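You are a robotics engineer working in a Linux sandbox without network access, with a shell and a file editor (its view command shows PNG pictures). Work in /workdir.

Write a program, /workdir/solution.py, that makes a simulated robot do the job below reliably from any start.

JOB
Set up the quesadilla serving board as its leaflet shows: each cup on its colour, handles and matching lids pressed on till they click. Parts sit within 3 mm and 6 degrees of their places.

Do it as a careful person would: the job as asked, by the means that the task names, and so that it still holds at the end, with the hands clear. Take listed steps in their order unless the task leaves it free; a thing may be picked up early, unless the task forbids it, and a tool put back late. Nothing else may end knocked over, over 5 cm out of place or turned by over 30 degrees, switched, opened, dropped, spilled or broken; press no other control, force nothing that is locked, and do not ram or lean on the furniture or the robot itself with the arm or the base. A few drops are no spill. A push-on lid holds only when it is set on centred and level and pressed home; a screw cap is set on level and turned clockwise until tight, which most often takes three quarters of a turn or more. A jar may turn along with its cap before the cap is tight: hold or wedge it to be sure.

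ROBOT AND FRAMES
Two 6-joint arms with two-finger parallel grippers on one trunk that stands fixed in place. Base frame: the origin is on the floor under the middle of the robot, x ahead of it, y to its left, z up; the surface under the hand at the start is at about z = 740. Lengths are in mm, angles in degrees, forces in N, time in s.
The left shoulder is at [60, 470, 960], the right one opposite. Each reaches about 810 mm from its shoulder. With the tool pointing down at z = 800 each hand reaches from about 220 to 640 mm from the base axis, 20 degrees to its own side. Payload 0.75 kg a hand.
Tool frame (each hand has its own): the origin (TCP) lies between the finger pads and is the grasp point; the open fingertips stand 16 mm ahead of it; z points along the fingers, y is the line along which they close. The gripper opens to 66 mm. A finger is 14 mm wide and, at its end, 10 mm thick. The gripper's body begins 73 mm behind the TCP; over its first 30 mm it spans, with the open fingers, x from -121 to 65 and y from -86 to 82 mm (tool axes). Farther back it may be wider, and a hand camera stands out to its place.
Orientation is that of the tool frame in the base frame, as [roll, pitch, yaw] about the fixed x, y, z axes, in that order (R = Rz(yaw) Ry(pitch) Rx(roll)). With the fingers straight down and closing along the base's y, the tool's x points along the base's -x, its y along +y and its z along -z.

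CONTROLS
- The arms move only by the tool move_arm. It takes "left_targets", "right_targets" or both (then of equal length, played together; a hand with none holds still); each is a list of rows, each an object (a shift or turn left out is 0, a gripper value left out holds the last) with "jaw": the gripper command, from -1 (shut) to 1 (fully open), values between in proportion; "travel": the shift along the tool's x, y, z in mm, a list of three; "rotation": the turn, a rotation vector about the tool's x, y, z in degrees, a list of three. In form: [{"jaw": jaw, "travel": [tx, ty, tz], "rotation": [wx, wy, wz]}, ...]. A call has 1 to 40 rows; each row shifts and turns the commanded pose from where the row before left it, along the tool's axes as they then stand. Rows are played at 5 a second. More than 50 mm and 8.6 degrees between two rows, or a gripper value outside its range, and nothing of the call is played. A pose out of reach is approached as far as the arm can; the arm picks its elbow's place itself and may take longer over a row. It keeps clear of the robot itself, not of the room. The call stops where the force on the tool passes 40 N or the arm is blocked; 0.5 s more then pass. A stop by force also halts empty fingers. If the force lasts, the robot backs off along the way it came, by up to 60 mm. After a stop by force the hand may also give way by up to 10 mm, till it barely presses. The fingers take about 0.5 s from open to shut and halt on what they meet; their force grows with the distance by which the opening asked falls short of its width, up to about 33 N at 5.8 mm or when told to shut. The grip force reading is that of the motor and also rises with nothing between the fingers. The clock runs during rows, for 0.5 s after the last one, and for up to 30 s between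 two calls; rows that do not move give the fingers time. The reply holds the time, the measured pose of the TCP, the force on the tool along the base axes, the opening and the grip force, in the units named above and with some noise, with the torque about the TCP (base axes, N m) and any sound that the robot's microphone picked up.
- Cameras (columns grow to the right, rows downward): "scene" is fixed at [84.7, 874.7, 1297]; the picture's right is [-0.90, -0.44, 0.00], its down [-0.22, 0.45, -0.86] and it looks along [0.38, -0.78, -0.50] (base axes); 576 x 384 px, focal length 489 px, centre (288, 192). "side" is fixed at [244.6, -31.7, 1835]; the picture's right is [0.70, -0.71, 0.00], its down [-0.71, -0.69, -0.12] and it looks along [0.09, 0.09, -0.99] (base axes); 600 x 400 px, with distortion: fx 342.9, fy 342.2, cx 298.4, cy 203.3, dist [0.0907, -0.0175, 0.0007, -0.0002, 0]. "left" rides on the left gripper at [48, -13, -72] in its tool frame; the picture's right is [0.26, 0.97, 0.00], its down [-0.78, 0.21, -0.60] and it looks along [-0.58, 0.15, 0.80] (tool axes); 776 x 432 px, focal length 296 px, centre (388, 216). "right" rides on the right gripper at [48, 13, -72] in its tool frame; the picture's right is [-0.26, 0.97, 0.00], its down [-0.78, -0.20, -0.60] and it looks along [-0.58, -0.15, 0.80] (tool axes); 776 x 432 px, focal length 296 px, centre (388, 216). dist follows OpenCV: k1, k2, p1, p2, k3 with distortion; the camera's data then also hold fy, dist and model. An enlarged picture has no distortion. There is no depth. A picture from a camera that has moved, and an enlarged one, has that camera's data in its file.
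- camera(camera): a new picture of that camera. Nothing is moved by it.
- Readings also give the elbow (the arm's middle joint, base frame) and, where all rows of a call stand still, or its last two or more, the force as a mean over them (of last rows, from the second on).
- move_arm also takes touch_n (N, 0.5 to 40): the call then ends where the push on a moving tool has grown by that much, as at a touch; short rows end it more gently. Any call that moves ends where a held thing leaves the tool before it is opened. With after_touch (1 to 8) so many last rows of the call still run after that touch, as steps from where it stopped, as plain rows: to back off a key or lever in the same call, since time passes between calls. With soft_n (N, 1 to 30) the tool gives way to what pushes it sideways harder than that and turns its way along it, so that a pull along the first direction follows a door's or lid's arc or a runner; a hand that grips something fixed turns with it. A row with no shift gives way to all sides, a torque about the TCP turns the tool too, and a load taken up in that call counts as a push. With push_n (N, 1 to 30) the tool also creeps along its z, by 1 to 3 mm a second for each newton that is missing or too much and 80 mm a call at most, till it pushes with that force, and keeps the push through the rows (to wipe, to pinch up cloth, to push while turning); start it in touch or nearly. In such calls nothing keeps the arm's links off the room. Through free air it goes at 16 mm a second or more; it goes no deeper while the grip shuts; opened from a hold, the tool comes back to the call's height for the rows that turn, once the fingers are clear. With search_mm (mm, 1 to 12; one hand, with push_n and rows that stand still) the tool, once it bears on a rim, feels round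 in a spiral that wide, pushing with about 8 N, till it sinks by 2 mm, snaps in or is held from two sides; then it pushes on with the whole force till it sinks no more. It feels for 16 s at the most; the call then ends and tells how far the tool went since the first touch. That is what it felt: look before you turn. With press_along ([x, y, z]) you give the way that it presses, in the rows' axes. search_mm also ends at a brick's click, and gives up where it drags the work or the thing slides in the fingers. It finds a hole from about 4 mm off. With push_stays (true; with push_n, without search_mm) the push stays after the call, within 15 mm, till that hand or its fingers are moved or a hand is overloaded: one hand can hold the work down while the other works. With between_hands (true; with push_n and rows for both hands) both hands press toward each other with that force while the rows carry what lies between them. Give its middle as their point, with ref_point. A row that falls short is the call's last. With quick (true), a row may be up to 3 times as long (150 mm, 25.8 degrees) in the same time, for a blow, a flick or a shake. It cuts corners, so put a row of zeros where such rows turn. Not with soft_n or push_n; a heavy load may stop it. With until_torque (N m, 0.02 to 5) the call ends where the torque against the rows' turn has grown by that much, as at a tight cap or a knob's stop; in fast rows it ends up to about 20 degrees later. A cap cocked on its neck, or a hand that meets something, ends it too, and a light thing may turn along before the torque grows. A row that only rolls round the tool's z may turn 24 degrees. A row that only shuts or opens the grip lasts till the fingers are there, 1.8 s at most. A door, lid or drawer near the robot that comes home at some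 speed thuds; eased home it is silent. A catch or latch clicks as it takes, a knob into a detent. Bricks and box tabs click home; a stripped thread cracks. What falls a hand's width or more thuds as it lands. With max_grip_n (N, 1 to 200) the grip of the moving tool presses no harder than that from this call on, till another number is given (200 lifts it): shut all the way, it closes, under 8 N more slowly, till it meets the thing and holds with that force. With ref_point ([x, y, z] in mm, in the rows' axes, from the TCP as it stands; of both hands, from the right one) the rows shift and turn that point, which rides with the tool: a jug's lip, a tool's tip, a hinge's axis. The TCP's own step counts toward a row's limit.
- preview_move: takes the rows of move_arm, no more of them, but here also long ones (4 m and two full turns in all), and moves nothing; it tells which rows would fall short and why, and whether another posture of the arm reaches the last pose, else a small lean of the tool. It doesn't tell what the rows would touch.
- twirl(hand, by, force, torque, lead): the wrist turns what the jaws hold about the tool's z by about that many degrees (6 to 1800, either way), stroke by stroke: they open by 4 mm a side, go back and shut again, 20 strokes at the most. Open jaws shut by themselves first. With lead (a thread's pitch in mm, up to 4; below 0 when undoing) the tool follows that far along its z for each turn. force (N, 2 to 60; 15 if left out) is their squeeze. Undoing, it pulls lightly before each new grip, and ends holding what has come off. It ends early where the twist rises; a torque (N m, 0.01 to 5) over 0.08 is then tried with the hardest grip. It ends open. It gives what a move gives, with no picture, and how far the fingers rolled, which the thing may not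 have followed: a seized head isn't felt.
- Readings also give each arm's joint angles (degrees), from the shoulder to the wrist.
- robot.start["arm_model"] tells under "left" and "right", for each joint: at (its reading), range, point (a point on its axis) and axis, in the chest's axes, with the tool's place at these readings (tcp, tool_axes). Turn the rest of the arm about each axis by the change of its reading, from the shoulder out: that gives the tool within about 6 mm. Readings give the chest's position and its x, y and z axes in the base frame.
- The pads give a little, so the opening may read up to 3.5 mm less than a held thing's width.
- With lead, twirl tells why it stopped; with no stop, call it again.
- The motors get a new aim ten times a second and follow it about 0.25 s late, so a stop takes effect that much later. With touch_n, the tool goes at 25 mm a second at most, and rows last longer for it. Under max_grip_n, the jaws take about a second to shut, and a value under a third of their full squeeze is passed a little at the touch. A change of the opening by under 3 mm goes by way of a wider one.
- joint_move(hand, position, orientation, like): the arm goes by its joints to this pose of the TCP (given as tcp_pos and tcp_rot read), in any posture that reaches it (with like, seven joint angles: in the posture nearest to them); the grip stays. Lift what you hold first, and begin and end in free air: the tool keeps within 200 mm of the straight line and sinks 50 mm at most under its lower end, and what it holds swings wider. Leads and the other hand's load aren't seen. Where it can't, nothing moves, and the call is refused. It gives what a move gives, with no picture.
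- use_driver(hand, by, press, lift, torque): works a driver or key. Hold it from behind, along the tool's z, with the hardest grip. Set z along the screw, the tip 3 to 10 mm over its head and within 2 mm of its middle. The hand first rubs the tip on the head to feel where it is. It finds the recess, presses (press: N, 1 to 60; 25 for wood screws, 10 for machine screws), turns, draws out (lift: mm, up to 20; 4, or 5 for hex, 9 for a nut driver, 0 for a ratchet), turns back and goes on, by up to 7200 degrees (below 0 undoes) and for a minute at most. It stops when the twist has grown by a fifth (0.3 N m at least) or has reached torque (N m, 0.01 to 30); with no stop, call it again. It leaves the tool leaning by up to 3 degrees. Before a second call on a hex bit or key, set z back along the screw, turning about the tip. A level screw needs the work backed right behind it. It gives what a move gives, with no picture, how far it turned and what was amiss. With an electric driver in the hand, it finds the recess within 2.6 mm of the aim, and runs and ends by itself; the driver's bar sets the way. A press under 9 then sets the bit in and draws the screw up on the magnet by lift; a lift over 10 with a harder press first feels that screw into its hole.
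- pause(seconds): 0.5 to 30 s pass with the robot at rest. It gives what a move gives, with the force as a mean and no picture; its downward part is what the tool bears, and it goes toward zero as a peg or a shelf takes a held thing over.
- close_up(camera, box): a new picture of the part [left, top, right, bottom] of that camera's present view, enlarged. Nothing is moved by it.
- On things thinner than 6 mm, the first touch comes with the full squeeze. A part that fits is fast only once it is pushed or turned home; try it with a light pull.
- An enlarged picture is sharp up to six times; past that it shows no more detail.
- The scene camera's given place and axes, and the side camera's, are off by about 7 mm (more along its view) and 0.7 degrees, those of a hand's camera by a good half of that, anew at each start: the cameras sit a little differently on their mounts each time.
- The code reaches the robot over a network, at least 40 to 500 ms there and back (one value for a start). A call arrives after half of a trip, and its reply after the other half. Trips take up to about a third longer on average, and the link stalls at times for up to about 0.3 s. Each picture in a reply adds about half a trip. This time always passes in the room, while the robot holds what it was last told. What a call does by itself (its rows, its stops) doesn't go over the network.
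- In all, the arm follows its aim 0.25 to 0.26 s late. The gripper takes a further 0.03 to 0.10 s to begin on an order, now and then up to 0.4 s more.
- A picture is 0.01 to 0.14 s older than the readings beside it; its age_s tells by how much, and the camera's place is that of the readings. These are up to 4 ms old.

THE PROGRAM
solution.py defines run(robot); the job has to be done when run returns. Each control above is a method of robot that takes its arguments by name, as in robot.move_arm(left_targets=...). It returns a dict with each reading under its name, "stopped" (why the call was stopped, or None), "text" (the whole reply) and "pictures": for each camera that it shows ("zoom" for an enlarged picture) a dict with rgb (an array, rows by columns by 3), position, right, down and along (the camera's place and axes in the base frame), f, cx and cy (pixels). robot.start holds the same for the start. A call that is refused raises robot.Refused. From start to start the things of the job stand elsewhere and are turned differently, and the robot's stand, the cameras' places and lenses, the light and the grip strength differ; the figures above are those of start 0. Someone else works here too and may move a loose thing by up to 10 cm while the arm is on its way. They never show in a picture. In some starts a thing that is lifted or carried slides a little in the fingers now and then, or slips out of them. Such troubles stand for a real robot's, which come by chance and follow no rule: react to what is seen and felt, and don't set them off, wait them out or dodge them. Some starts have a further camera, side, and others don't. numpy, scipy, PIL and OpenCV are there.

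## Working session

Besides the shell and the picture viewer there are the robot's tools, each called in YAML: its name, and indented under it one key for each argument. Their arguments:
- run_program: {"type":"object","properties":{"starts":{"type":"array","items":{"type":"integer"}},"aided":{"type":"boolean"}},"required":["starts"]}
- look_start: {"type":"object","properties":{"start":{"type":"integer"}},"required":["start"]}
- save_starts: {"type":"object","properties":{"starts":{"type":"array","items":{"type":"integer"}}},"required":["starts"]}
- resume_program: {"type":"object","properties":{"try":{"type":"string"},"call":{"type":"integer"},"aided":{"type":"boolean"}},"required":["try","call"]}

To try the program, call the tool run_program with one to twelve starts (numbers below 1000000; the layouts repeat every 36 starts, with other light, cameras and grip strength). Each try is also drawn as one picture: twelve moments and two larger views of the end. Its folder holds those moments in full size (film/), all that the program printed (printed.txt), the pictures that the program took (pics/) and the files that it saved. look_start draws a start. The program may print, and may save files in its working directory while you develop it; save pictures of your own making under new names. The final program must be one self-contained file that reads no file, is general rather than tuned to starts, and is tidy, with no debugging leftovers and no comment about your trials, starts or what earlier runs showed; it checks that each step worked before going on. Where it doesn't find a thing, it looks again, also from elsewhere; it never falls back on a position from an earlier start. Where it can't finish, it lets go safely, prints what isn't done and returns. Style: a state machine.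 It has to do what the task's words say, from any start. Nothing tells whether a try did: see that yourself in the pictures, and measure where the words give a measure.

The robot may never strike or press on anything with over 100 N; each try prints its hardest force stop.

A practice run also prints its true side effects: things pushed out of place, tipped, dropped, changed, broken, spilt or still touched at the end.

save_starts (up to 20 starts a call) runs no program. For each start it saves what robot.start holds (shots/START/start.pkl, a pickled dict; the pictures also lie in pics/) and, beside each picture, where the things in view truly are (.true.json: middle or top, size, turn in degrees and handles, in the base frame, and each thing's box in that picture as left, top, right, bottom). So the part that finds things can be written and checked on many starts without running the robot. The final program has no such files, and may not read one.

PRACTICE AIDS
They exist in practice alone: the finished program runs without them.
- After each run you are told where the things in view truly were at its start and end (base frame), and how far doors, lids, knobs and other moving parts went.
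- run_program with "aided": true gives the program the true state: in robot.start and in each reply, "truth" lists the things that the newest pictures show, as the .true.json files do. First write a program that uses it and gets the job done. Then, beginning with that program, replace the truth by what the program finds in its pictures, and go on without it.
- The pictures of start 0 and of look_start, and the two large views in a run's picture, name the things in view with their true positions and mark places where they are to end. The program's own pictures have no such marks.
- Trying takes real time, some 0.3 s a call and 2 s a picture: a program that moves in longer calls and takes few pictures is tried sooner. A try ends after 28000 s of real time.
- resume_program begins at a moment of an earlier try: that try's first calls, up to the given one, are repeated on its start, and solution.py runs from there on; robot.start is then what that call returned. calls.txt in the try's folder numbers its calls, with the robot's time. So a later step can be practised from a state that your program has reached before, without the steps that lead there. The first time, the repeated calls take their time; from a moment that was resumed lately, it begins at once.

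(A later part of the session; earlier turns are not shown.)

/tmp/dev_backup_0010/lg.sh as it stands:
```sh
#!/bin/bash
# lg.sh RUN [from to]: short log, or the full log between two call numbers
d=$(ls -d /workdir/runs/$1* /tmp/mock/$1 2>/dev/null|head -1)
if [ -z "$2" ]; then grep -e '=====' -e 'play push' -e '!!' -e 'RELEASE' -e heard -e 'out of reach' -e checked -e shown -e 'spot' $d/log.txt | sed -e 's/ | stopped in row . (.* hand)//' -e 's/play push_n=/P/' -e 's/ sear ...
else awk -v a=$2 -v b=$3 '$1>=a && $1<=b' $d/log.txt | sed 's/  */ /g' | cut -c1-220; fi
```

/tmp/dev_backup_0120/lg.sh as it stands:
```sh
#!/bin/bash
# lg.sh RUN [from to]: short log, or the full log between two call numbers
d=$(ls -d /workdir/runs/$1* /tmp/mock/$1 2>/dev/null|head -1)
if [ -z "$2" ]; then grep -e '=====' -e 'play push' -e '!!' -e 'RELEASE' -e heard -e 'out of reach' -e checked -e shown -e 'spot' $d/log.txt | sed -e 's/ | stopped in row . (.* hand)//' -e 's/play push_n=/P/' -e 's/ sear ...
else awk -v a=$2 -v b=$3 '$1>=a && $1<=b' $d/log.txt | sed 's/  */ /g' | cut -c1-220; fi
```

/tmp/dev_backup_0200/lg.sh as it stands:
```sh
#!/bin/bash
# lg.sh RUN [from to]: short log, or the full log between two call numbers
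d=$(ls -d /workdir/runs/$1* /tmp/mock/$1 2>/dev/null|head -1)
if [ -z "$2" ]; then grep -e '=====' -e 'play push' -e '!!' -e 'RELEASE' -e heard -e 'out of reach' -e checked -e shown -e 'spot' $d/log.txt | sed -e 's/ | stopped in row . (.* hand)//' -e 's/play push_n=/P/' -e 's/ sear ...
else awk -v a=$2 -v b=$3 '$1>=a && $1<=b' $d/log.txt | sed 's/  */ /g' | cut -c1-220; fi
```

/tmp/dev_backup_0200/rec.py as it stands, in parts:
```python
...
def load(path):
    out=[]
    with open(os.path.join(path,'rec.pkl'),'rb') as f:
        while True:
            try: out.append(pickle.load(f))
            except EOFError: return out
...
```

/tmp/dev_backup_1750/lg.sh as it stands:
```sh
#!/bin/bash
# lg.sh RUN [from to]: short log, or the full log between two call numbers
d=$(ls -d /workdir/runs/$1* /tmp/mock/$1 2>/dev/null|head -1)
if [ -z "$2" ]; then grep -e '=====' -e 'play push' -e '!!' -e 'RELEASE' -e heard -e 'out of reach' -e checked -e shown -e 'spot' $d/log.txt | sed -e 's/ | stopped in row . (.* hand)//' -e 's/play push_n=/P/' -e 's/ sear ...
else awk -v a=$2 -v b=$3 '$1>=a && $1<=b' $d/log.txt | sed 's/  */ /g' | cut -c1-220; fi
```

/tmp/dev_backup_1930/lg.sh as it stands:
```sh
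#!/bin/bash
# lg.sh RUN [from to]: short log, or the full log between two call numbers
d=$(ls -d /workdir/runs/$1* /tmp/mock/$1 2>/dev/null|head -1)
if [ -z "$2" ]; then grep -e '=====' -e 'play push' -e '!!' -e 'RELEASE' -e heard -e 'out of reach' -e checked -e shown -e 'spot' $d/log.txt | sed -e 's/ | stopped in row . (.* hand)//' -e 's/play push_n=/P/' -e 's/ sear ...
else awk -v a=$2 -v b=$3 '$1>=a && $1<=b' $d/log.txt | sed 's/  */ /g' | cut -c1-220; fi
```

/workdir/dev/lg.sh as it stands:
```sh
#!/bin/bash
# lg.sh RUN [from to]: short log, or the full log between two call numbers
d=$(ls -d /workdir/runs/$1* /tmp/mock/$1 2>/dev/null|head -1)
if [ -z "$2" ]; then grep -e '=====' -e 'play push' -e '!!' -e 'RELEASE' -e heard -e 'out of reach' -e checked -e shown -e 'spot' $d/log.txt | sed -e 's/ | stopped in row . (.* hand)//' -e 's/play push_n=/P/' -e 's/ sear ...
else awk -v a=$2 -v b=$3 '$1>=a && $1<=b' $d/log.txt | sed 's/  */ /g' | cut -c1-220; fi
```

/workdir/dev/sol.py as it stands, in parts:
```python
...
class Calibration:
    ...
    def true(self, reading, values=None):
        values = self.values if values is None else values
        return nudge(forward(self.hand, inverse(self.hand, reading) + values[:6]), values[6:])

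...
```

```bash
cd /workdir/dev; ls /workdir/runs/033_start148; cat /workdir/runs/033_start148/printed.txt | head -80; bash lg.sh 033_start148 | grep -n -i -A8 spoon | head -120
```

```text
calls.txt
dbg
film
film.png
log.txt
pics
printed.txt
rec.pkl
snaps.pkl
solution.py
190 INSERT: the divider does not go down into its place
580 ALIGN: the quesadilla seems to have moved in the fingers
668 ALIGN: the quesadilla seems to have moved in the fingers
749 749 calls 1028
69:437 ===== spoon from [291.1 353.4 743.6] to [105.0 63.0] left cost 1.6 lean 16 open 31
70-460 P3 [448.9 9.7 819.8] op 6.8 F [-0.5 0.0 5.3] 
71-461 P7s3.0 [447.9 8.2 803.5] op 6.8 F [ 0.9 -0.7 3.3] went [-0.9, -1.3, -16.1]: sank
72-463 -- RELEASE height 0.1 off [ 0.8 -1.6]
73:481 checked spoon [ 0.0 -0.0 0.0 -0.3 -0.0 1.0] ok 
74:481 ===== spoon from [296.0 402.4 744.2] to [105.0 0.0] left cost 0.6 lean 8 open 31
75-502 P3 [385.0 7.0 804.5] op 6.5 F [ 1.0 -2.3 9.7] 
76-506 -- RELEASE height -1.1 off [ 0.5 -0.5]
77:521 checked spoon [-0.1 0.1 -0.0 -0.1 -0.0 -0.3] ok 
78:521 ===== spoon from [301.3 452.9 744.3] to [105.0 -63.0] left cost 0.4 lean 0 open 31
79-539 P3 [321.4 9.2 802.5] op 6.6 F [ 1.1 -0.9 10.1] 
80-542 -- RELEASE height -1.4 off [-0.2 -0.2]
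81:557 checked spoon [ 0.0 -0.1 0.0 0.5 0.3 -0.7] ok 
82-557 ===== quesadilla from [531.1 437.9 741.6] to [-10.5 0.0] left cost 1.1 lean 0 open 25
83-574 shown quesadilla [-0.7 -0.0 1.8 0.3 0.0 0.1]
84-580 !! ALIGN: the quesadilla seems to have moved in the fingers
85-592 shown quesadilla [ 1.8 -0.0 -6.5 0.1 -2.6 0.1]
86-603 -- RELEASE height 0.6 off [-0.1 -0.5]
87-611 checked quesadilla [ 0.1 -0.1 -0.0 -0.2 0.0 0.5] ok 
88-611 ===== quesadilla from [535.6 232.7 740.5] to [-39.5 0.0] left cost 3.1 lean 0 open 25
89-628 shown quesadilla [-0.5 -0.1 -0.7 -0.3 0.1 0.0]
--
102:744 checked spoon [-0.0 -0.2 -0.1 0.4 0.4 -1.7] ok 
103:744 checked spoon [-0.2 0.1 -0.0 -0.1 0.0 -0.3] ok 
104:744 checked spoon [-0.1 -0.0 0.1 -0.7 0.1 0.7] ok 
105-748 checked quesadilla [ 0.3 0.4 -0.3 0.3 0.0 0.2] ok 
106-748 checked quesadilla [-0.6 -0.3 -0.2 0.1 0.0 0.1] ok 
107-748 checked quesadilla [-0.3 -0.5 -0.2 0.1 -0.0 0.1] ok 
108-748 checked quesadilla [ 0.4 -0.2 -0.1 -0.5 -0.0 0.7] ok 
109-749 !! 749 calls 1028
```

```bash
cd /workdir/dev; sed -n 285,376p p7_job.py; cat p2_shapes.py
```

```text
    def is_open(self, seat):
        """Whether a seat can be filled and has not been given up."""
        return seat.tries < TRIES and seat.searches <= SEARCHES and (seat.kind.name != "lid" or self.cup_under(seat))

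    def stops(self, goal):
        """Free places where a part can be put down on its way to the goal."""
        kind, board, rack = goal.kind, self.world.board, self.world.rack
        stops = [Seat(kind, local, rack, RACK.height - local[2, 3]) for other, local in RACK_SEATS if other is kind]
        if kind in (DIVIDER, SPOON, QUESADILLA) and goal in self.due():
            stops += [seat for seat in self.seats if seat.kind is kind and seat is not goal]
        if kind.colour:
            stops += [Seat(kind, flat(u, v, 0, yaw), board) for u, v in ((-85, -72), (-85, 72), (-40, -72), (-40, 72))
                      for yaw in ((0,) if kind is not HANDLE else (0, 30, -30))]
            stops += [Seat(kind, T, None) for T in self.world.clearings(kind)]
        return [stop for stop in stops if stop.located and self.world.is_free(Thing(kind), stop.T, stop.carrier)]

    def delivery(self, seat):
        """The grip with which the held part can be brought to a seat."""
        part = self.arm.load
        grip = letting_go(part.kind, inv(part.local))
        for give, slack in LEEWAYS if seat.located else ():
            best = stance(Room(self.world.things(part), give, 2.5 + slack / 3.5), self.arm.hand, part.kind, seat.T, [grip], True)
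            if best is not NO_GRIP:
                return best
        return NO_GRIP

    def go_on_with_load(self):
        """Goes on with the held part. If its place can't be reached, or is missed again and again with this grip,
        it is put down at a stop, or put back."""
        goal, found = self.goal, self.world.board.located
        if not found and goal.searches <= SEARCHES:
            return self.comb([goal])
        if self.carry.lean is None:
            return State.PASS_ON if goal.tries < TRIES else State.SET_ASIDE
        others = [seat for seat in self.stops(goal) + [self.origin] if seat.located and moved(seat.kind.shape, seat.T, self.seat.T) > 1]
        seats = [self.seat] + others if self.misses < MISSES else others + [self.seat]
        for seat in seats if found and goal.tries < TRIES else [self.origin]:
            grip = self.delivery(seat)
            if grip is not NO_GRIP and goal.tries < 2 * TRIES:
                if seat is not self.seat:
                    goal.tries, self.misses = goal.tries + 1, 0
                self.seat, self.aim = seat, grip.pose @ self.arm.load.local
                return State.SHOW if seat.kind is QUESADILLA and not self.shows else State.ALIGN
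        return State.SET_ASIDE

    # ---- taking a part

    def approach(self):
        """Goes over the part, and makes sure of its pose from far and from near."""
        part, arm, grip = self.part, self.use(self.carry.hand), self.carry.grip.pose
        planned, views = part.T, []
        arm.travel(looking(arm.hand, part.kind, part.T @ grip, False), WIDE_OPEN)
        for near in (False, True):
            if near:
                arm.move(looking(arm.hand, part.kind, part.T @ grip, True), 14, rest=2)
            views = (views if part.kind is QUESADILLA or part.fallen else []) + [arm.look()]
            self.refit(part.carrier or part, views, *((1.5, 1.2) if near else (5, 4)))
            if part.carrier is self.world.board:
                fit = self.world.fit(views, part, part.T, [2, 2, 0, 0, 0, 0 if part.kind.round else 2])
                part.put(fit.T, part.carrier)
            if apart(part.T, planned) > 12:
                return State.CHOOSE
        return State.GRASP

    def grasp(self):
        arm, part, grip = self.arm, self.part, self.carry.grip
        kind, T = part.kind, part.T @ grip.pose
        self.seat.attempts += [self.carry] * (self.carry.lean is not None)
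        up = UP - T[2, 1] * T[:3, 1]
        arm.move(shift(*12 * up) @ T @ shift(z=-8), 4, jaws=grip.opening, rest=2, max_grip_n=200)
        if abs(arm.opening - grip.opening) > 2:
            arm.set_jaws(grip.opening)
        if grip.opening < kind.width + 8:
            arm.settle(shift(*10 * up) @ T @ shift(z=-7), 0.8)
        arm.move(shift(*5 * up) @ T, 4)
        if (arm.tool - T)[2, 3] < 9.5:
            arm.settle(T, 1.8)
        if (arm.tool - T)[2, 3] < -3:
            arm.move(T, 2, learn=False)
        if norm((arm.tool - T)[:3, 3]) > 5:
            raise Trouble(f"the hand does not get to the {kind.title}")
        if not arm.clasp(RESCUES[kind.name][2] if self.carry.lean is None else kind.width, kind.squeeze):
            self.lose(part)
            raise Trouble(f"the fingers missed the {kind.title}")
        slid, fallen = offset(grip.pose, inv(part.T) @ arm.tool), part.fallen
        sunk = part.carrier.kind.height - part.local[2, 3] if part.carrier else 0.0
        self.origin, self.lay = Seat(kind, None if fallen else part.local, part.carrier, sunk * (sunk > 3)), part.T
        self.shows, self.misses, part.fallen, part.dropped = 0, 0, False, False
        arm.load, part.carrier, part.local = part, arm, clamped(self.carry.held, nudge(self.carry.held, slid))
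        if part in self.loosened and apart(part.T, self.goal.T) < 5:
            arm.move(shift(z=5) @ arm.tool, 2.5, learn=False)
            if arm.press(20) or not arm.sounds:


# ---------------------------------------------------------------- the things of the job

TABLE_Z, BOARD_Z = 740.0, 764.0
SLOTS = [-112.0 + 29 * k for k in range(5)]
WELL_U, HOLE_U, PEG_U, PEG_V = 54.0, 105.0, 143.0, 36.0
RACK_SLOTS, RACK_HOLES, RACK_HOLE_Y = (-60, -30, 0, 30, 60), (-50, 0, 50), -80
DISH_Z = 68.5
LANES = {"red": -63.0, "white": 0.0, "green": 63.0}
DARKER, YELLOWER = (-1, 0, 0), (0, 0, 1)
TINT = {"red": (0, 1, 0), "white": (0.7, -0.5, -0.5), "green": (0, -1, 0)}


def rectangle(x0, x1, y0, y1, z=0.0):
    return [(x0, y0, z), (x1, y0, z), (x1, y1, z), (x0, y1, z)]


class BoardShape(Shape):
    """The board, with its origin in the middle of its top and x toward the wells."""

    def __init__(self):
        marks = [loop(rectangle(u - 3.6, u + 3.6, -25.6, 25.6), 3, DARKER, trim=1) for u in SLOTS]
        for colour, v in LANES.items():
            marks += [circle(WELL_U, v, -9.6, 14, 3, TINT[colour]), circle(WELL_U, v, 0, 24, 4, DARKER, 0.4),
                      circle(HOLE_U, v, 0, 4.8, 2, DARKER)]
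        marks.append(loop(rectangle(-160, 160, -100, 100), 6, DARKER, 0.5, trim=2))
        super().__init__([Solid(box(-160, 160, -100, 100, -24, 0), drawn=False)], marks)

    def seen_marks(self, eye):
        place, inward = self.marks[:, :3], self.marks[:, 6:9]
        at_top = place + (eye - place) * (place[:, 2:] / (place[:, 2:] - eye[2]))
        sunk = (place[:, 2] < 0) & (np.linalg.norm((at_top - place - 14 * inward)[:, :2], axis=1) > 22.5)
        facing = ((eye - place) * inward).sum(1) < 0
        near_side = (self.marks[:, 12] == 0.5) & facing
        return self.marks[~(sunk | near_side)]


def rack_shape():
    slots = [loop(rectangle(x - 3.6, x + 3.6, -25.6, 25.6, 18), 3, DARKER, 0.6, trim=1) for x in RACK_SLOTS]
    holes = [circle(x, RACK_HOLE_Y, 18, 4.8, 2, DARKER, 0.6) for x in RACK_HOLES]
    return Shape([Solid(box(-72.4, 72.4, -96.5, 48.7, 0, 18))], slots + holes, crease=0.7)


def cup_shape(colour, whole=False):
    wall, rim = lathe([(20.2, 0), (23.4, 18), (25.2, 31.8)]), lathe([(26, 31.8), (26, 32.7), (25.1, 33.6)])
    return Shape([Solid(wall, drawn=whole), Solid(rim)], [circle(0, 0, 33.6, 22.8, 2, weight=0.7)], TINT[colour], 0.8)


def lid_shape(colour):
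    return Shape([Solid(lathe([(26.7, 5), (26.7, 8.1), (26, 8.8)])), Solid(lathe([(7.4, 8.8), (7.4, 21.6)], 16), 1.5),
                  Solid(lathe([(8.3, 21.6), (8.3, 23.5), (7.3, 24.5)], 16), 1.5)], contrast=TINT[colour], crease=0.3)


def rounded(x, z, radius, count=5):
    """A quarter circle that rounds the corner at (x, z)."""
    return [(x - radius + radius * np.cos(a), z - radius + radius * np.sin(a)) for a in np.linspace(0, np.pi / 2, count)]


def handle_shape():
    bar = np.vstack([box(-49.7 + 6.9 - y, 49.7 - 6.9 + y, -y, y, 32.3 - z, 32.3 + z) for y, z in rounded(6.9, 5.8, 3.5, 3)])
    posts = [Solid(lathe([(7.9, 0), (7.9, 26.5)], 16, x)) for x in (-PEG_V, PEG_V)]
    return Shape([Solid(bar)] + posts, contrast=DARKER, crease=0)


def divider_shape():
    plate = [(side * x, z) for side in (1, -1) for x, z in rounded(41, 45.8, 8) + [(41, 12)]]
    return Shape([Solid(slab(plate, 5.8)), Solid(box(-25, 25, -2.9, 2.9, 0, 12))], crease=0.7)


def spoon_shape():
    dish = [np.insert(ring(k, 24)[:, :2] * (11.2, 16.1) + (0, DISH_Z), 1, y, axis=1)
            for k, y in ((1, -2.45), (0.945, -0.2), (0.66, 1.8), (0.35, 2.75))]
    return Shape([Solid(lathe([(3.9, 0), (3.9, 55.6)], 12), 2.5), Solid(np.vstack(dish), 1.2)], crease=0.1)


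def quesadilla_shape():
    arc, inner = (ring(1, 32)[:17, :2] * size for size in ((52.3, 51.7), (51.6, 50.3)))
    seams = [np.r_[np.insert(a + t * (b - a), 1, side * 4.6), np.insert(unit(b - a), 1, 0), 0, -side, 0, YELLOWER, 1]
             for side in (1, -1) for a, b in zip(arc, arc[1:]) for t in (1 / 6, 3 / 6, 5 / 6)]
    layers = [Solid(slab(inner.clip((-99, 0.6)), 9.1), 0.7)] + [Solid(slab(arc, 2.8) + (0, y, 0)) for y in (-5.95, 5.95)]
    return Shape(layers, [np.array(seams)], [YELLOWER, (0, 0, 0), (0, 0, 0)], crease=0)


FINGER_WEDGE = np.array([(x, y, 16.0) for x in (8.2, -1.7) for y in (0.1, 1.95)]
                        + [(x, y, -36.4) for x in (18.65, -20.7) for y in (5.4, 25.0)])
FINGER_ROOT = np.array([(x, y, z) for x, z, y0, y1 in ((18, -36, 5, 25), (-21, -36, 5, 25), (25, -46, 6, 30),
                                                       (28, -58, 6, 32), (25, -75, 6, 34), (-32, -60, 6, 32),
                                                       (-32, -75, 6, 34)) for y in (y0, y1)], float)
FINGERTIP = np.array([3.3, 0.0, 16.0])
FINGER = [Solid(box(-3.7, 10.3, 0, 10, -4, 16)), Solid(FINGER_WEDGE), Solid(FINGER_ROOT)]
HAND_BODY = [Solid(box(*sides), drawn=False) for sides in ((-122, -30, -28, 28, -140, -92), (-32, 32, -86, 86, -115, -73),
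                                                           (30, 66, -32, 32, -105, -68), (-45, 45, -45, 45, -230, -110))]


@functools.lru_cache(maxsize=None)
def fingers(opening, drawn=False):
    return Shape([Solid((piece + (0, opening / 2, 0)) * (1, side, 1), 1.0, drawn and piece is FINGER_WEDGE)
                  for side in (1, -1) for piece in (FINGER_WEDGE, FINGER_ROOT)], contrast=DARKER, crease=0)


class Kind:
    """A sort of part. Its origin is the middle of its foot, and x is its long axis. It is gripped across y
    at grip_z, where it is so wide, with the jaws open by spare more; it enters its seat by depth."""

    def __init__(self, name, shape, colour=None, width=0.0, grip_z=0.0, spare=0.0, squeeze=0.0, depth=0.0, round_=False):
        self.name, self.shape, self.colour, self.round = name, shape, colour, round_
        self.whole = cup_shape(colour, True) if name == "cup" else shape
        self.title, self.clicks = f"{colour} {name}" if round_ else name, name in ("handle", "lid")
        self.width, self.grip_z, self.spare, self.squeeze, self.depth = width, grip_z, spare, squeeze, depth
        self.height = shape.corners[:, 2].max()
        self.turns = range(0, 360, 15) if round_ else (0, 180)
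        signs = (1,) if round_ or name == "spoon" else (-1, 1)
        self.leans = [0] + [sign * lean for lean in (8, 16, 24, 32, 40, 48, 52, 56) for sign in signs]
        self.asides = {"handle": (0, 18, -18, 36, -36), "quesadilla": (0, 22, -22)}.get(name, (0,))


BOARD = Kind("board", BoardShape())
RACK = Kind("rack", rack_shape(), "grey")
HANDLE = Kind("handle", handle_shape(), "black", 14, 33, 18, 200, 10)
DIVIDER = Kind("divider", divider_shape(), None, 6, 35, 12, 200, 12)
SPOON = Kind("spoon", spoon_shape(), None, 7, 46, 24, 22, 16)
QUESADILLA = Kind("quesadilla", quesadilla_shape(), "orange", 15, 44, 10, 15, 34)
CUPS = {c: Kind("cup", cup_shape(c), c, 52, 26, 14, 20, 9, True) for c in LANES}
LIDS = {c: Kind("lid", lid_shape(c), c, 16, 19, 18, 200, 5, True) for c in LANES}
RACK_SEATS = [(DIVIDER, flat(x, 0, 6, 90)) for x in RACK_SLOTS] + [(SPOON, flat(x, RACK_HOLE_Y, 4)) for x in RACK_HOLES]
LEAFLET_STEPS = [
    [(HANDLE, flat(u, 0, 0, 90)) for u in (-PEG_U, PEG_U)],
    [(DIVIDER, flat(u, 0, -12, 90)) for u in SLOTS],
    [(CUPS[c], flat(WELL_U, v, -9)) for c, v in LANES.items()],
    [(LIDS[c], flat(WELL_U, v, 19.5)) for c, v in LANES.items()],
    [(SPOON, flat(HOLE_U, v, -16)) for v in LANES.values()],
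    [(QUESADILLA, flat(u + 14.5, 0, 0, 90)) for u in SLOTS[:4]],
]


class Thing:
    """Something in the room. If it stands in a carrier (the board, the rack or a hand), it moves with that.
    While it is missing, its haunts are the seats that it may be in; if it was dropped, it may have fallen anyhow."""

    def __init__(self, kind, local=None, carrier=None):
        self.kind, self.local, self.carrier = kind, local, carrier
        self.haunts, self.dropped, self.fallen = [], False, False

    @property
    def located(self):
        return self.local is not None and (self.carrier is None or self.carrier.located)

    @property
    def T(self):
        return self.carrier.T @ self.local if self.carrier else self.local

    @property
    def corners(self):
        return apply(self.T, self.kind.shape.corners)

    def put(self, T, carrier=None):
        self.carrier, self.local = carrier, inv(carrier.T) @ T if carrier else T


class Seat(Thing):
    """A place for a part, which it enters by depth. One that belongs to no step of the leaflet is a stop on the way."""

    def __init__(self, kind, local, carrier, depth=0.0, step=None):
        super().__init__(kind, local, carrier)
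        self.depth, self.step = depth, step
        self.part, self.tries, self.searches, self.attempts = None, 0, 0, []
```

View /workdir/runs/033_start148/film.png

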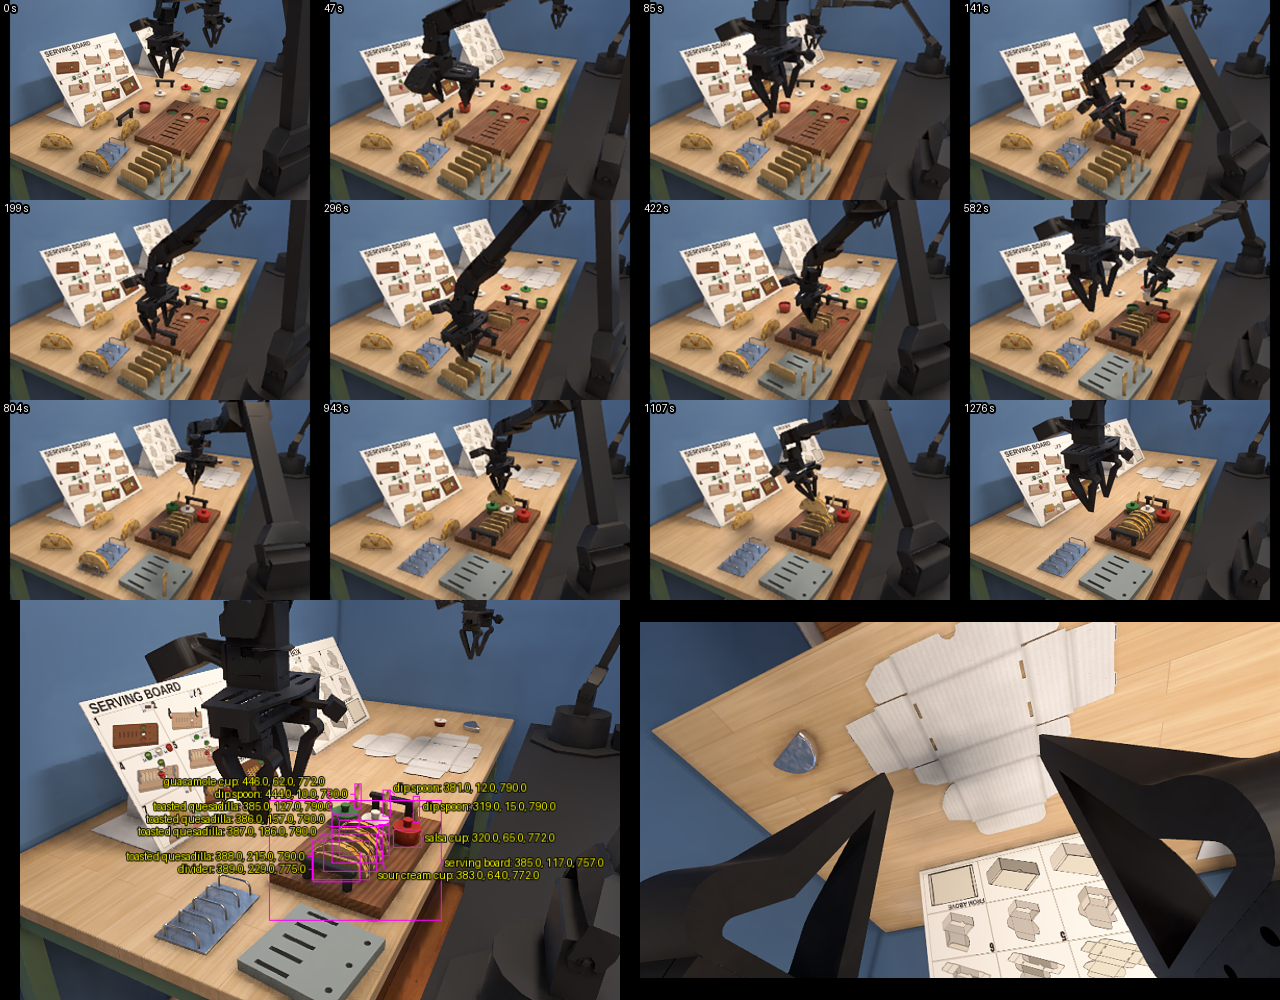

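```bash
cd /workdir/dev; cat p5_plan.py
```

```text
# ---------------------------------------------------------------- planning grips

LEEWAYS = ((0.0, 0.0), (0.0, 2.0), (3.0, 3.5))


class Room:
    """The things as obstacles for the hand. The fingers may nudge a part aside by the give,
    and the joints may use up the slack of the margin that is kept from their limits."""

    def __init__(self, things, give, slack):
        self.give, self.slack = give, slack
        self.cloud = np.vstack([apply(thing.T, thing.kind.shape.skin) for thing in things])
        self.slabs = [(thing.kind.shape.solids[0], inv(thing.T)) for thing in things if thing.kind in (BOARD, RACK)]

    def gap(self, solids, points, corners, give=0.0):
        gaps = [solid.depth(points).min(initial=99.0) + give for solid in solids] + [corners[:, 2].min() - TABLE_Z]
        return min(gaps + [slab_.depth(apply(back, corners)).min() for slab_, back in self.slabs])

    def admits(self, shape, T):
        points = apply(inv(T), self.cloud[np.linalg.norm(self.cloud - T[:3, 3], axis=1) < 100])
        return min(solid.depth(points).min(initial=99.0) for solid in shape.solids) > 5 - self.give

    def crowding(self, T, opening):
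        """A cost for how near the fingers and the hand's body come to things."""
        points = apply(inv(T), self.cloud[np.linalg.norm(self.cloud - T[:3, 3], axis=1) < 190])
        mirrored = np.c_[points[:, 0], np.abs(points[:, 1]) - opening / 2, points[:, 2]]
        finger = self.gap(FINGER, mirrored[np.abs(points[:, 0]) < 45], apply(T, fingers(round(opening)).corners), self.give)
        corners = apply(T, np.vstack([solid.corners for solid in HAND_BODY]))
        body = self.gap(HAND_BODY, points[points[:, 2] < -45], corners)
        if finger < 0.5 or body < 3:
            return np.inf
        at_leaflet = (corners[:, 0] - 0.3 * (corners[:, 2] - TABLE_Z)).max() - 700
        return (6 * ramp(finger, 6, 0) ** 2 + 6 * ramp(body, 16, 2) ** 2 + 8 * ramp(at_leaflet, 0, 50) ** 2
                + 3 * ramp(corners[:, 2].min(), 785, 755))


Grip = collections.namedtuple("Grip", "cost pose opening")
Carry = collections.namedtuple("Carry", "cost hand lean grip held")
NO_GRIP, NO_CARRY = Grip(np.inf, None, None), Carry(np.inf, None, None, None, None)
PADS = shift(*FINGERTIP - (0, 0, 7))
# How a part that lies on the table is gripped: at what point of its z, along which line (y, turned so), and its width there.
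RESCUES = {"handle": (32, turn(0, 90), 12), "divider": (23, turn(0, 90), 46), "cup": (22, np.eye(4), 51),
           "lid": (7, np.eye(4), 54), "spoon": (18, turn(2, 90), 7), "quesadilla": (26, turn(0, 90), 50)}


def grip_on(kind, lean, aside=0.0, twist=0.0):
    """A way to grip a part so far aside of its middle, with the tool's pose in the part's frame. The tool leans about
    the line along which the jaws close. If it is also twisted about the upright, the closing jaws turn the part that much."""
    height = kind.grip_z - 0.3 * abs(aside) * (kind is QUESADILLA)
    G = flat(aside, 0, height, twist) @ turn(1, -lean) @ pose(DOWN) @ inv(PADS)
    return Grip(2.0 * bool(twist) + (twist / 18) ** 2, G, kind.width + kind.spare + 0.6 * abs(twist))


def clamped(held, G):
    """A part's pose in the hand for a grip G. From the planned grip it can only slide in the plane of the pads."""
    return inv(nudge(held, offset(held, G) * (1, 0, 1, 0, 1, 0)))


def letting_go(kind, held):
    return Grip(0.0, held, kind.width + kind.spare * {"cup": 1.0, "spoon": 1.0, "quesadilla": 0.45}.get(kind.name, 0.6))


def looking(hand, kind, T, near):
    """Where the tool halts to look at what it is to grip at pose T. From far it sees both ends of a quesadilla."""
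    up, back, aside = (14, 18, 0) if near else (20, 50, 30 * (kind is QUESADILLA))
    return drawn_in(hand, shift(z=up) @ T @ shift(x=aside, z=-back))


def strain(hand, T, slack=0.0):
    """A cost for how near to its limits the arm comes at a pose and while lifting from it."""
    if not (can_reach(hand, T, slack) and can_reach(hand, shift(z=45) @ T, slack)
            and within_limits(inverse(hand, drawn_in(hand, shift(z=105) @ T)), 3.0 + slack)):
        return np.inf
    q = inverse(hand, T)
    return (3 * ramp(norm(wrist(hand, T)), 540, REACH) ** 2 + 8 * ramp(q[1], -19, -7) ** 2
            + (q[3] / 110) ** 4 + ramp(q[4], 40, 12) + (q[5] / 150) ** 4)


def stance(room, hand, kind, T, grips, leaving):
    """The cheapest of the grips on a part that is at a pose; the part's symmetry adds more of them.
    The jaws are to close nearly level, and the fingers to point down."""
    options = [Grip(cost, turn(2, yaw) @ G, opening) for cost, G, opening in grips for yaw in kind.turns]
    options = [Grip(cost + (P[2, 1] / 0.4) ** 2 + strain(hand, P, room.slack), G, opening)
               for cost, G, opening in options for P in [T @ G] if P[2, 2] < -0.45 and abs(P[2, 1]) < 0.8]
    best = NO_GRIP
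    for cost, G, opening in sorted(options, key=lambda option: option.cost):
        if cost >= best.cost:
            break
        cost += room.crowding(shift(z=-1.0 * leaving) @ T @ G, opening)
        if cost < best.cost and not leaving:
            cost += 0.5 * sum(room.crowding(looking(hand, kind, T @ G, near), WIDE_OPEN) for near in (True, False))
        if cost < best.cost:
            best = Grip(cost, G, opening)
    return best


class Source:
    """A part that is to be taken. If it stands free on the table, the jaws may turn it as far as it has room."""

    def __init__(self, room, part):
        self.room, self.kind, self.T = room, part.kind, part.T
        self.turnable = not (part.carrier or part.fallen or part.kind.round or isinstance(part, Seat))
        self.grip, self.twists = functools.lru_cache(None)(self.grip), functools.lru_cache(None)(self.twists)

    def twists(self, aside):
        def has_room(twist):
            return self.turnable and self.room.admits(self.kind.shape, self.T @ flat(aside, 0, 0, twist) @ shift(-aside))

        return [0] + [twist for step in (12, -12) for twist in itertools.takewhile(has_room, range(step, 5 * step, step))]

    def grip(self, hand, lean, aside):
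        """The cheapest grip of a sort. A quesadilla that stands between others leaves room for a narrow opening only."""
        grips = [grip_on(self.kind, lean, aside, twist) for twist in self.twists(aside)]
        grips += [Grip(1.0, grips[0].pose, letting_go(self.kind, None).opening)] * (self.kind is QUESADILLA)
        return stance(self.room, hand, self.kind, self.T, grips, False)


def plan_carry(source, seat, limit, asides=(0,)):
    """The cheapest way for one hand to take a part to a seat. Ways that were tried before cost more."""
    best, kind = NO_CARRY, seat.kind
    for aside, lean, hand in itertools.product(asides, kind.leans, HANDS):
        cost = (lean / 25) ** 2 + (4 + abs(aside) / 18) * bool(aside)
        cost += sum(1.5 for way in seat.attempts[1:] if way.hand == hand and abs(way.lean - lean) < 12)
        held = grip_on(kind, lean, aside).pose
        if cost < limit:
            cost += stance(source.room, hand, kind, seat.T, [letting_go(kind, held)], True).cost
        if cost < limit:
            grip = source.grip(hand, lean, aside)
            if cost + grip.cost < limit:
                held = min((turn(2, yaw) @ held for yaw in kind.turns), key=lambda G: norm(offset(G, grip.pose)[3:]))
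                best = Carry(cost + grip.cost, hand, lean, grip, held)
                limit = best.cost
    return best


def plan_rescue(room, part):
    """The cheapest way to pick up a fallen part at all. It has no lean, since that grip can't set the part down."""
    height, across, width = RESCUES[part.kind.name]
    frames = [shift(z=height) @ across @ turn(1, lean) @ turn(2, flip) for lean in range(0, 360, 15) for flip in (0, 180)]
    grips = [Grip(3 - depth / 2 + 2 * (1 - (part.T @ F)[2, 2] ** 2), F @ shift(z=depth) @ shift(*-FINGERTIP),
                  min(width + 20, WIDE_OPEN)) for F in frames for depth in (6, 4, 1.5)]
    best = NO_CARRY
    for hand in HANDS:
        grip = stance(room, hand, part.kind, part.T, grips, False)
        if grip.cost < best.cost:
            best = Carry(grip.cost, hand, None, grip, grip.pose)
    return best


def plan_passing(giver, part):
    """Where a hand is to hold out a part, and a grip in which the other hand can take it and set it down."""
    kind, taker, place = part.kind, OTHER[giver.hand], shift(400, 0, 950)
    hand = Kind("hand", Shape(fingers(round(giver.opening)).solids + HAND_BODY))
    room = Room([Thing(hand, place @ inv(part.local))], -4.0, 0.0)
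    asides = (0,) if kind.round or kind is SPOON else (22, -22)
    opening = min(kind.width + 22, WIDE_OPEN)
    grips = [turn(2, yaw) @ grip_on(kind, lean, aside).pose
             for aside in asides for lean in kind.leans if abs(lean) <= 40 for yaw in kind.turns]

    def closeness(G):
        bodies = norm(apply(G, (0, 0, -110)) - apply(inv(part.local), (0, 0, -110)))
        return room.crowding(place @ G, opening) + room.crowding(place @ G @ shift(z=-35), WIDE_OPEN) - bodies / 15

    def awkwardness(T, G):
        tools = {giver.hand: T @ inv(part.local), taker: T @ G}
        return sum(strain(hand, P) + 3 * ramp(P[2, 2], -0.6, 0.3) ** 2 + 3 * ramp(P[1, 2] * SIDE[hand], -0.5, 0.2) ** 2
                   for hand, P in tools.items())

    poses = [place @ pose(R) for R in Rotation.from_quat(np.random.default_rng(0).normal(size=(1200, 4))).as_matrix()]
    options = [(closeness(G), G) for G in grips]
    options = [(cost + awkwardness(T, G), T, G) for cost, G in sorted(options, key=lambda option: option[0])[:4] for T in poses]
    cost, T, G = min(options, key=lambda option: option[0])
    return T, Grip(cost, G, opening)


def plan_move(sources, goal, stops, early=False):
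    """Which of the parts to take, how, and where to: to the goal, or first to a stop from which it can be passed on.
    One that is taken before its turn can only go to a stop."""
    best, cost, detour = (None, None, None), np.inf, 3 if goal.kind is SPOON else 5
    for part, source in () if early else sources.items():
        carry = plan_carry(source, goal, cost)
        if carry.hand:
            best, cost = (part, carry, goal), carry.cost
    for part, source in sources.items():
        for stop in stops if cost == np.inf or cost > detour + 4 and part.carrier is not goal.carrier else ():
            onward = plan_carry(Source(source.room, stop), goal, cost - detour)
            if onward.hand:
                carry = plan_carry(source, stop, cost - detour - onward.cost, part.kind.asides)
                if carry.hand:
                    best, cost = (part, carry, stop), carry.cost + onward.cost + detour
    return best
```

```bash
cd /workdir/dev; cat p6_world.py
```

```text
# ---------------------------------------------------------------- what is known of the table

FOUND = 0.45
# How far each sort of part may be off after it has been put down: shifts and turns along its own axes.
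PLAY = {"handle": (0.8, 0.8, 0.5, 0, 0, 1), "divider": (0.8, 0.8, 1.5, 0, 0, 1.5), "cup": (2.5, 2.5, 3, 7, 7, 0),
        "lid": (1.5, 1.5, 0.5, 0, 0, 0), "spoon": (0.5, 0.5, 0.5, 2, 2, 6), "quesadilla": (3, 3, 0.5, 1, 0, 2.5)}


def upright(T, z):
    return flat(T[0, 3], T[1, 3], z, yaw_of(T))


class World:
    """The board, the rack and the parts, as far as they have been found."""

    def __init__(self):
        self.board, self.rack = Thing(BOARD), Thing(RACK)
        self.parts = [Thing(kind, local, self.rack) for kind, local in RACK_SEATS]
        self.parts += [Thing(kind) for step in LEAFLET_STEPS for kind, _ in step if kind.colour]
        self.board_yaw, self.mistaken = 0.0, []
        self.plan = self.bare = None

    def things(self, *left_out):
        return [thing for thing in [self.board, self.rack] + self.parts if thing.located and thing not in left_out]

    def missing(self):
        return [thing for thing in [self.board, self.rack] + self.parts if thing.local is None]

    def riders(self, thing):
        return [part for part in self.parts if part.carrier is thing]

    def shape(self, thing):
        """A thing's shape, together with all that stands in it."""
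        own = thing.kind.whole if thing.fallen else thing.kind.shape
        return Group([(own, np.eye(4))] + [(part.kind.shape, part.local) for part in self.riders(thing)])

    def blockers(self, thing, T):
        return [(other.kind.shape, other.T) for other in self.things(thing, *self.riders(thing)) if apart(other.T, T) < 260]

    def fit(self, views, thing, T, sigma):
        """Fits a thing. A quesadilla's outline hardly shows against the table, so its filling counts as much."""
        blockers = self.blockers(thing, T)
        fit = track(views, self.shape(thing), T, sigma, blockers)
        yellow = stripe(views, fit.T, blockers) if thing.kind is QUESADILLA else []
        if len(yellow) > 5:
            fit.support = (fit.support + np.mean(yellow)) / 2
        return fit

    def fit_standing(self, views, thing, T, shifted, turned):
        """Fits a thing that stands on the table, allowing for what the calibration leaves."""
        vague = thing.kind is QUESADILLA
        T = upright(T, BOARD_Z if thing is self.board else TABLE_Z + 2 * vague)
        own = np.diag([shifted * (1 + 0.8 * vague), shifted, 0.8 * vague, 0, 0, 0 if thing.kind.round else turned])
        spread = np.hstack([own, about(views[-1].tool, T, [0, 0, 1.0, 0.2, 0.2, 0])])
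        return self.fit(views, thing, T, spread[:, spread.any(0)])

    def fit_fallen(self, views, part, T, shifted, turned):
        sigma = [shifted] * 3 + [turned, turned, 0 if part.kind.round else turned]
        spread = about(T @ shift(*part.kind.shape.middle), T, sigma)
        fit = self.fit(views, part, T, spread[:, spread.any(0)])
        fit.T = shift(z=max(0.0, TABLE_Z - apply(fit.T, part.kind.shape.corners)[:, 2].min())) @ fit.T
        return fit

    def candidates(self, views, plan, thing):
        if thing is self.board:
            outline = BOARD.shape.marks[BOARD.shape.marks[:, 12] == 0.5]
            yaws = self.board_yaw + np.arange(-45, 46, 3)
            return [(1.0, T) for view in views for _, T in sweep_board(view, plan, yaws, outline)]
        wanted = sum(other.kind is thing.kind for other in [self.rack] + self.parts)
        return sweep_colour(views, plan, thing.kind, 4 * wanted + 5) if thing.kind.colour else []

    def doubts(self, kind, T):
        """How often a thing that was thought to be at about this pose was not seen there."""
        return sum(other is kind and apart(place, T) < 25 for other, place in self.mistaken)

    def spot(self, views, plan, thing):
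        """The likeliest poses of a thing in the views, each with its merit, best first."""
        found = []
        for score, T in self.candidates(views, plan, thing):
            near = best_views(views, self.shape(thing), T, 2) if score > 0.15 and self.is_free(thing, T) else []
            fits = [self.fit_standing([view], thing, T, 5, 5) for view in near]
            fits = [fit for fit in fits if fit.seen > 15]
            if fits:
                agreed = len(fits) == 2 and apart(fits[0].T, fits[1].T) < 8
                merit = np.mean([fit.support * min(1.0, 0.4 + fit.share) for fit in fits])
                merit *= min(1.0, 0.5 + score) * (1.0 if agreed else 0.8)
                found.append((merit - 0.15 * bool(self.doubts(thing.kind, T)), fits[0].T))
        return sorted(found, key=lambda item: -item[0])

    def reseat(self, views, part):
        """Looks for a part in the seats where it was last, or was about to be; tells whether it is in one."""
        for seat in part.haunts:
            if seat.located and self.is_free(part, seat.T, seat.carrier):
                fit = self.fit(views, part, seat.T, 1.5 * np.array(PLAY[part.kind.name]))
                if fit.seen > 20 and fit.support > FOUND + 0.05:
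                    part.put(fit.T, seat.carrier)
                    return True
        return False

    def find(self, views, plan, enough):
        """Looks for all missing things in the views. Returns places that are worth a closer look."""
        hints, spotted = [], {}
        for thing in self.missing():
            if self.reseat(views, thing) or thing.dropped and self.find_fallen(views, plan, thing):
                continue
            if thing.kind not in spotted:
                spotted[thing.kind] = self.spot(views, plan, thing)
            free = [(merit, T) for merit, T in spotted[thing.kind] if self.is_free(thing, T)]
            if free and free[0][0] > enough * (0.7 if thing is self.board else 1):
                thing.put(free[0][1])
            else:
                hints += [T[:3, 3] for merit, T in free[:2] if merit > 0.28]
        return hints

    def relief(self, plan, part):
        """The height of all else over each cell."""
        heights = np.full(plan.x.shape, TABLE_Z, np.float32)
        pieces = [apply(thing.T, solid.corners) for thing in self.things(part) for solid in thing.kind.shape.solids]
        for corners in sorted(pieces, key=lambda corners: corners[:, 2].max()):
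            plan.cover(heights, corners, corners[:, 2].max())
        return cv2.erode(heights, np.ones((2, 2)))

    def spot_fallen(self, views, plan, part):
        """The likeliest poses of a part that may lie in any way and on anything, each with its merit, best first."""
        known = [(other.kind.shape, other.T) for other in self.things(self.board, self.rack, part)]
        colour = "dough" if part.kind in (QUESADILLA, DIVIDER, SPOON) else part.kind.colour
        images = [np.where(view.free, colours(view)[colour] * (0.7 + 0.3 * view.uncovered(known)), 0.2).astype(np.float32)
                  for view in views]
        relief, heights, fills = self.relief(plan, part), np.arange(TABLE_Z + 8, TABLE_Z + 100, 8), []
        for z in heights:
            laid = [np.where(free, image, 0.3) for image, free in (plan.lay(*pair, z) for pair in zip(views, images))]
            fills.append(cv2.GaussianBlur(np.sort(laid, 0)[:3].mean(0) * (relief < z), (0, 0), 7 / plan.cell))
        found, rng = [], np.random.default_rng(0)
        for fill, T, z in plan.summits(fills, heights, 6, 25):
            if fill > 0.3:
                score, T = tumble(views, images, part.kind.shape, np.r_[T, z], functools.partial(plan.sample, relief), rng)
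                fit = self.fit_fallen(views, part, T, 3, 6)
                if score > 0.3 and self.is_free(part, fit.T):
                    at_leaflet = ramp(fit.T[0, 3], 640, 680)
                    found.append(((score + 2 * fit.support) / 3 - 0.08 * (at_leaflet + bool(self.doubts(part.kind, fit.T))), fit.T))
        return sorted(found, key=lambda item: -item[0])

    def find_fallen(self, views, plan, part):
        """Looks for a part that was dropped; tells whether it is found. It counts as fallen unless it stands on the table."""
        part.fallen = True
        merit, T = (self.spot_fallen(views, plan, part) + [(0.0, None)])[0]
        part.fallen = merit > FOUND and (lean_of(T) > 8 or T[2, 3] > TABLE_Z + 6)
        if merit > FOUND:
            part.put(T if part.fallen else upright(T, T[2, 3]))
        return merit > FOUND

    def survey(self, views):
        """Finds the things, and notes where nothing else is on the table. Returns places that are worth a closer look."""
        middle = self.board.T[1, 3]
        self.plan = Plan(220, 780, middle - 540, middle + 440, 3.0)
        hints = self.find(views, self.plan, 0.52)
        self.bare = np.uint8(cv2.GaussianBlur(mosaic(views, self.plan, "bare", TABLE_Z), (0, 0), 1.0) > 0.6)
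        for thing in self.things():
            if thing.kind is not QUESADILLA:
                self.plan.cover(self.bare, thing.corners, 1, 25)
        return hints

    def clearings(self, kind):
        """Poses in which a part can stand on the table, clear of all else."""
        bare = self.bare.copy()
        bare[[0, -1]] = bare[:, [0, -1]] = 0
        for thing in self.things():
            self.plan.cover(bare, thing.corners, 0)
        room = cv2.distanceTransform(bare, cv2.DIST_L2, 5) * self.plan.cell
        outlying = np.hypot(self.plan.x - 400, 0.5 * self.plan.y) / 100
        score = np.where(room > kind.shape.corners[:, 0].max() + 14, np.minimum(room, 70) / 30 - outlying, -np.inf)
        return [T @ turn(2, yaw) for merit, T in self.plan.peaks([score], [0], TABLE_Z, 12, 70) if merit > -np.inf
                for yaw in ((0,) if kind.round else (0, 45, 90, 135))]

    def is_free(self, thing, T, *left_out):
        """Whether a thing at this pose would keep clear of the known ones."""
        corners = thing.kind.shape.corners
        core = apply(T, np.vstack([scale * corners + (1 - scale) * corners.mean(0) for scale in (0.2, 0.6)]))
        return not any(solid.depth(apply(inv(other.T), core)).min() < 0
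                       for other in self.things(thing, *self.riders(thing), *left_out) for solid in other.kind.shape.solids)
```

```bash
cd /workdir; ls; ls shots | head -50; ls shots/0 shots/0/pics; python - <<'E'
import json
d=json.load(open('shots/0/pics/000_scene.true.json'))
for t in (d if isinstance(d,list) else d.get('things',d)):
    print(t)
E
```

```text
dev
pics
runs
shots
solution.py
start0
tools
0
1
10
11
12
13
14
15
16
17
18
19
2
3
4
5
6
7
8
9
shots/0:
pics
start.pkl

shots/0/pics:
000_left.json
000_left.png
000_left.true.json
000_right.json
000_right.png
000_right.true.json
000_scene.json
000_scene.png
000_scene.true.json
000_side.json
000_side.png
000_side.true.json
{'name': 'serving board', 'centre': [411.0, 115.0, 757.0], 'size': [320.0, 200.0, 34.0], 'yaw': -90.0, 'tilt': 0, 'foot_top_z': [740.0, 774.0], 'box': [227, 174, 384, 288]}
{'name': 'divider', 'centre': [377.0, 463.0, 769.0], 'size': [6.0, 84.0, 46.0], 'yaw': -87.0, 'tilt': 0, 'foot_top_z': [746.0, 792.0], 'box': [208, 320, 262, 355]}
{'name': 'divider', 'centre': [379.0, 434.0, 769.0], 'size': [6.0, 84.0, 46.0], 'yaw': -87.0, 'tilt': 0, 'foot_top_z': [746.0, 792.0], 'box': [219, 307, 271, 340]}
{'name': 'divider', 'centre': [380.0, 404.0, 769.0], 'size': [6.0, 84.0, 46.0], 'yaw': -87.0, 'tilt': 0, 'foot_top_z': [746.0, 792.0], 'box': [228, 294, 279, 326]}
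{'name': 'divider', 'centre': [382.0, 374.0, 769.0], 'size': [6.0, 84.0, 46.0], 'yaw': -87.0, 'tilt': 0, 'foot_top_z': [746.0, 792.0], 'box': [238, 282, 287, 313]}
{'name': 'divider', 'centre': [384.0, 344.0, 769.0], 'size': [6.0, 84.0, 46.0], 'yaw': -87.0, 'tilt': 0, 'foot_top_z': [746.0, 792.0], 'box': [247, 271, 295, 300]}
{'name': 'dip spoon', 'centre': [298.0, 449.0, 786.0], 'size': [23.0, 8.0, 84.0], 'yaw': -87.0, 'tilt': 0, 'foot_top_z': [744.0, 828.0], 'box': [285, 319, 294, 360]}
{'name': 'dip spoon', 'centre': [301.0, 399.0, 786.0], 'size': [23.0, 8.0, 84.0], 'yaw': -87.0, 'tilt': 0, 'foot_top_z': [744.0, 828.0], 'box': [299, 295, 307, 335]}
{'name': 'dip spoon', 'centre': [303.0, 349.0, 786.0], 'size': [23.0, 8.0, 84.0], 'yaw': -87.0, 'tilt': 0, 'foot_top_z': [744.0, 828.0], 'box': [311, 274, 319, 313]}
{'name': 'toasted quesadilla', 'centre': [582.0, 441.0, 770.0], 'size': [15.0, 103.0, 52.0], 'yaw': -100.0, 'tilt': 0, 'foot_top_z': [744.0, 795.0], 'box': [113, 269, 161, 313]}
{'name': 'toasted quesadilla', 'centre': [576.0, 408.0, 770.0], 'size': [15.0, 103.0, 52.0], 'yaw': -100.0, 'tilt': 0, 'foot_top_z': [744.0, 795.0], 'box': [131, 259, 177, 301]}
{'name': 'toasted quesadilla', 'centre': [569.0, 374.0, 770.0], 'size': [15.0, 103.0, 52.0], 'yaw': -100.0, 'tilt': 0, 'foot_top_z': [744.0, 795.0], 'box': [146, 249, 192, 290]}
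{'name': 'toasted quesadilla', 'centre': [632.0, 104.0, 766.0], 'size': [15.0, 103.0, 52.0], 'yaw': 169.0, 'tilt': 0, 'foot_top_z': [740.0, 791.0], 'box': [204, 177, 241, 210]}
{'name': 'salsa cup', 'centre': [529.0, -165.0, 757.0], 'size': [52.0, 52.0, 34.0], 'yaw': -138.0, 'tilt': 0, 'foot_top_z': [740.0, 774.0], 'box': [305, 145, 325, 165]}
{'name': 'sour cream cup', 'centre': [424.0, -180.0, 757.0], 'size': [52.0, 52.0, 34.0], 'yaw': 140.0, 'tilt': 0, 'foot_top_z': [740.0, 774.0], 'box': [345, 150, 367, 171]}
{'name': 'guacamole cup', 'centre': [301.0, -278.0, 757.0], 'size': [52.0, 52.0, 34.0], 'yaw': 14.0, 'tilt': 0, 'foot_top_z': [740.0, 774.0], 'box': [405, 145, 426, 164]}
```

```bash
cd /workdir; ls runs | head -20; ls runs/001* runs/001*/pics | head -60; ls /tmp/*.png | head -50
```

```text
002_start4
003_start4
004_start4
005_start14
005_start4
005_start6
006_start6
007_start4
008_start0
008_start13
008_start9
009_start13
009_start9
010_start9
011_start9
012_start9
013_start9
014_start0
015_start2
016_start15
/tmp/j.png
/tmp/m.png
/tmp/m1.png
/tmp/m2.pngls: cannot access 'runs/001*': No such file or directory
ls: cannot access 'runs/001*/pics': No such file or directory
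```

```bash
cd /workdir; ls pics tools; ls runs/002_start4/pics | head -40
```

```text
pics:

tools:
mont.pyls: cannot access 'runs/002_start4/pics': No such file or directory
```

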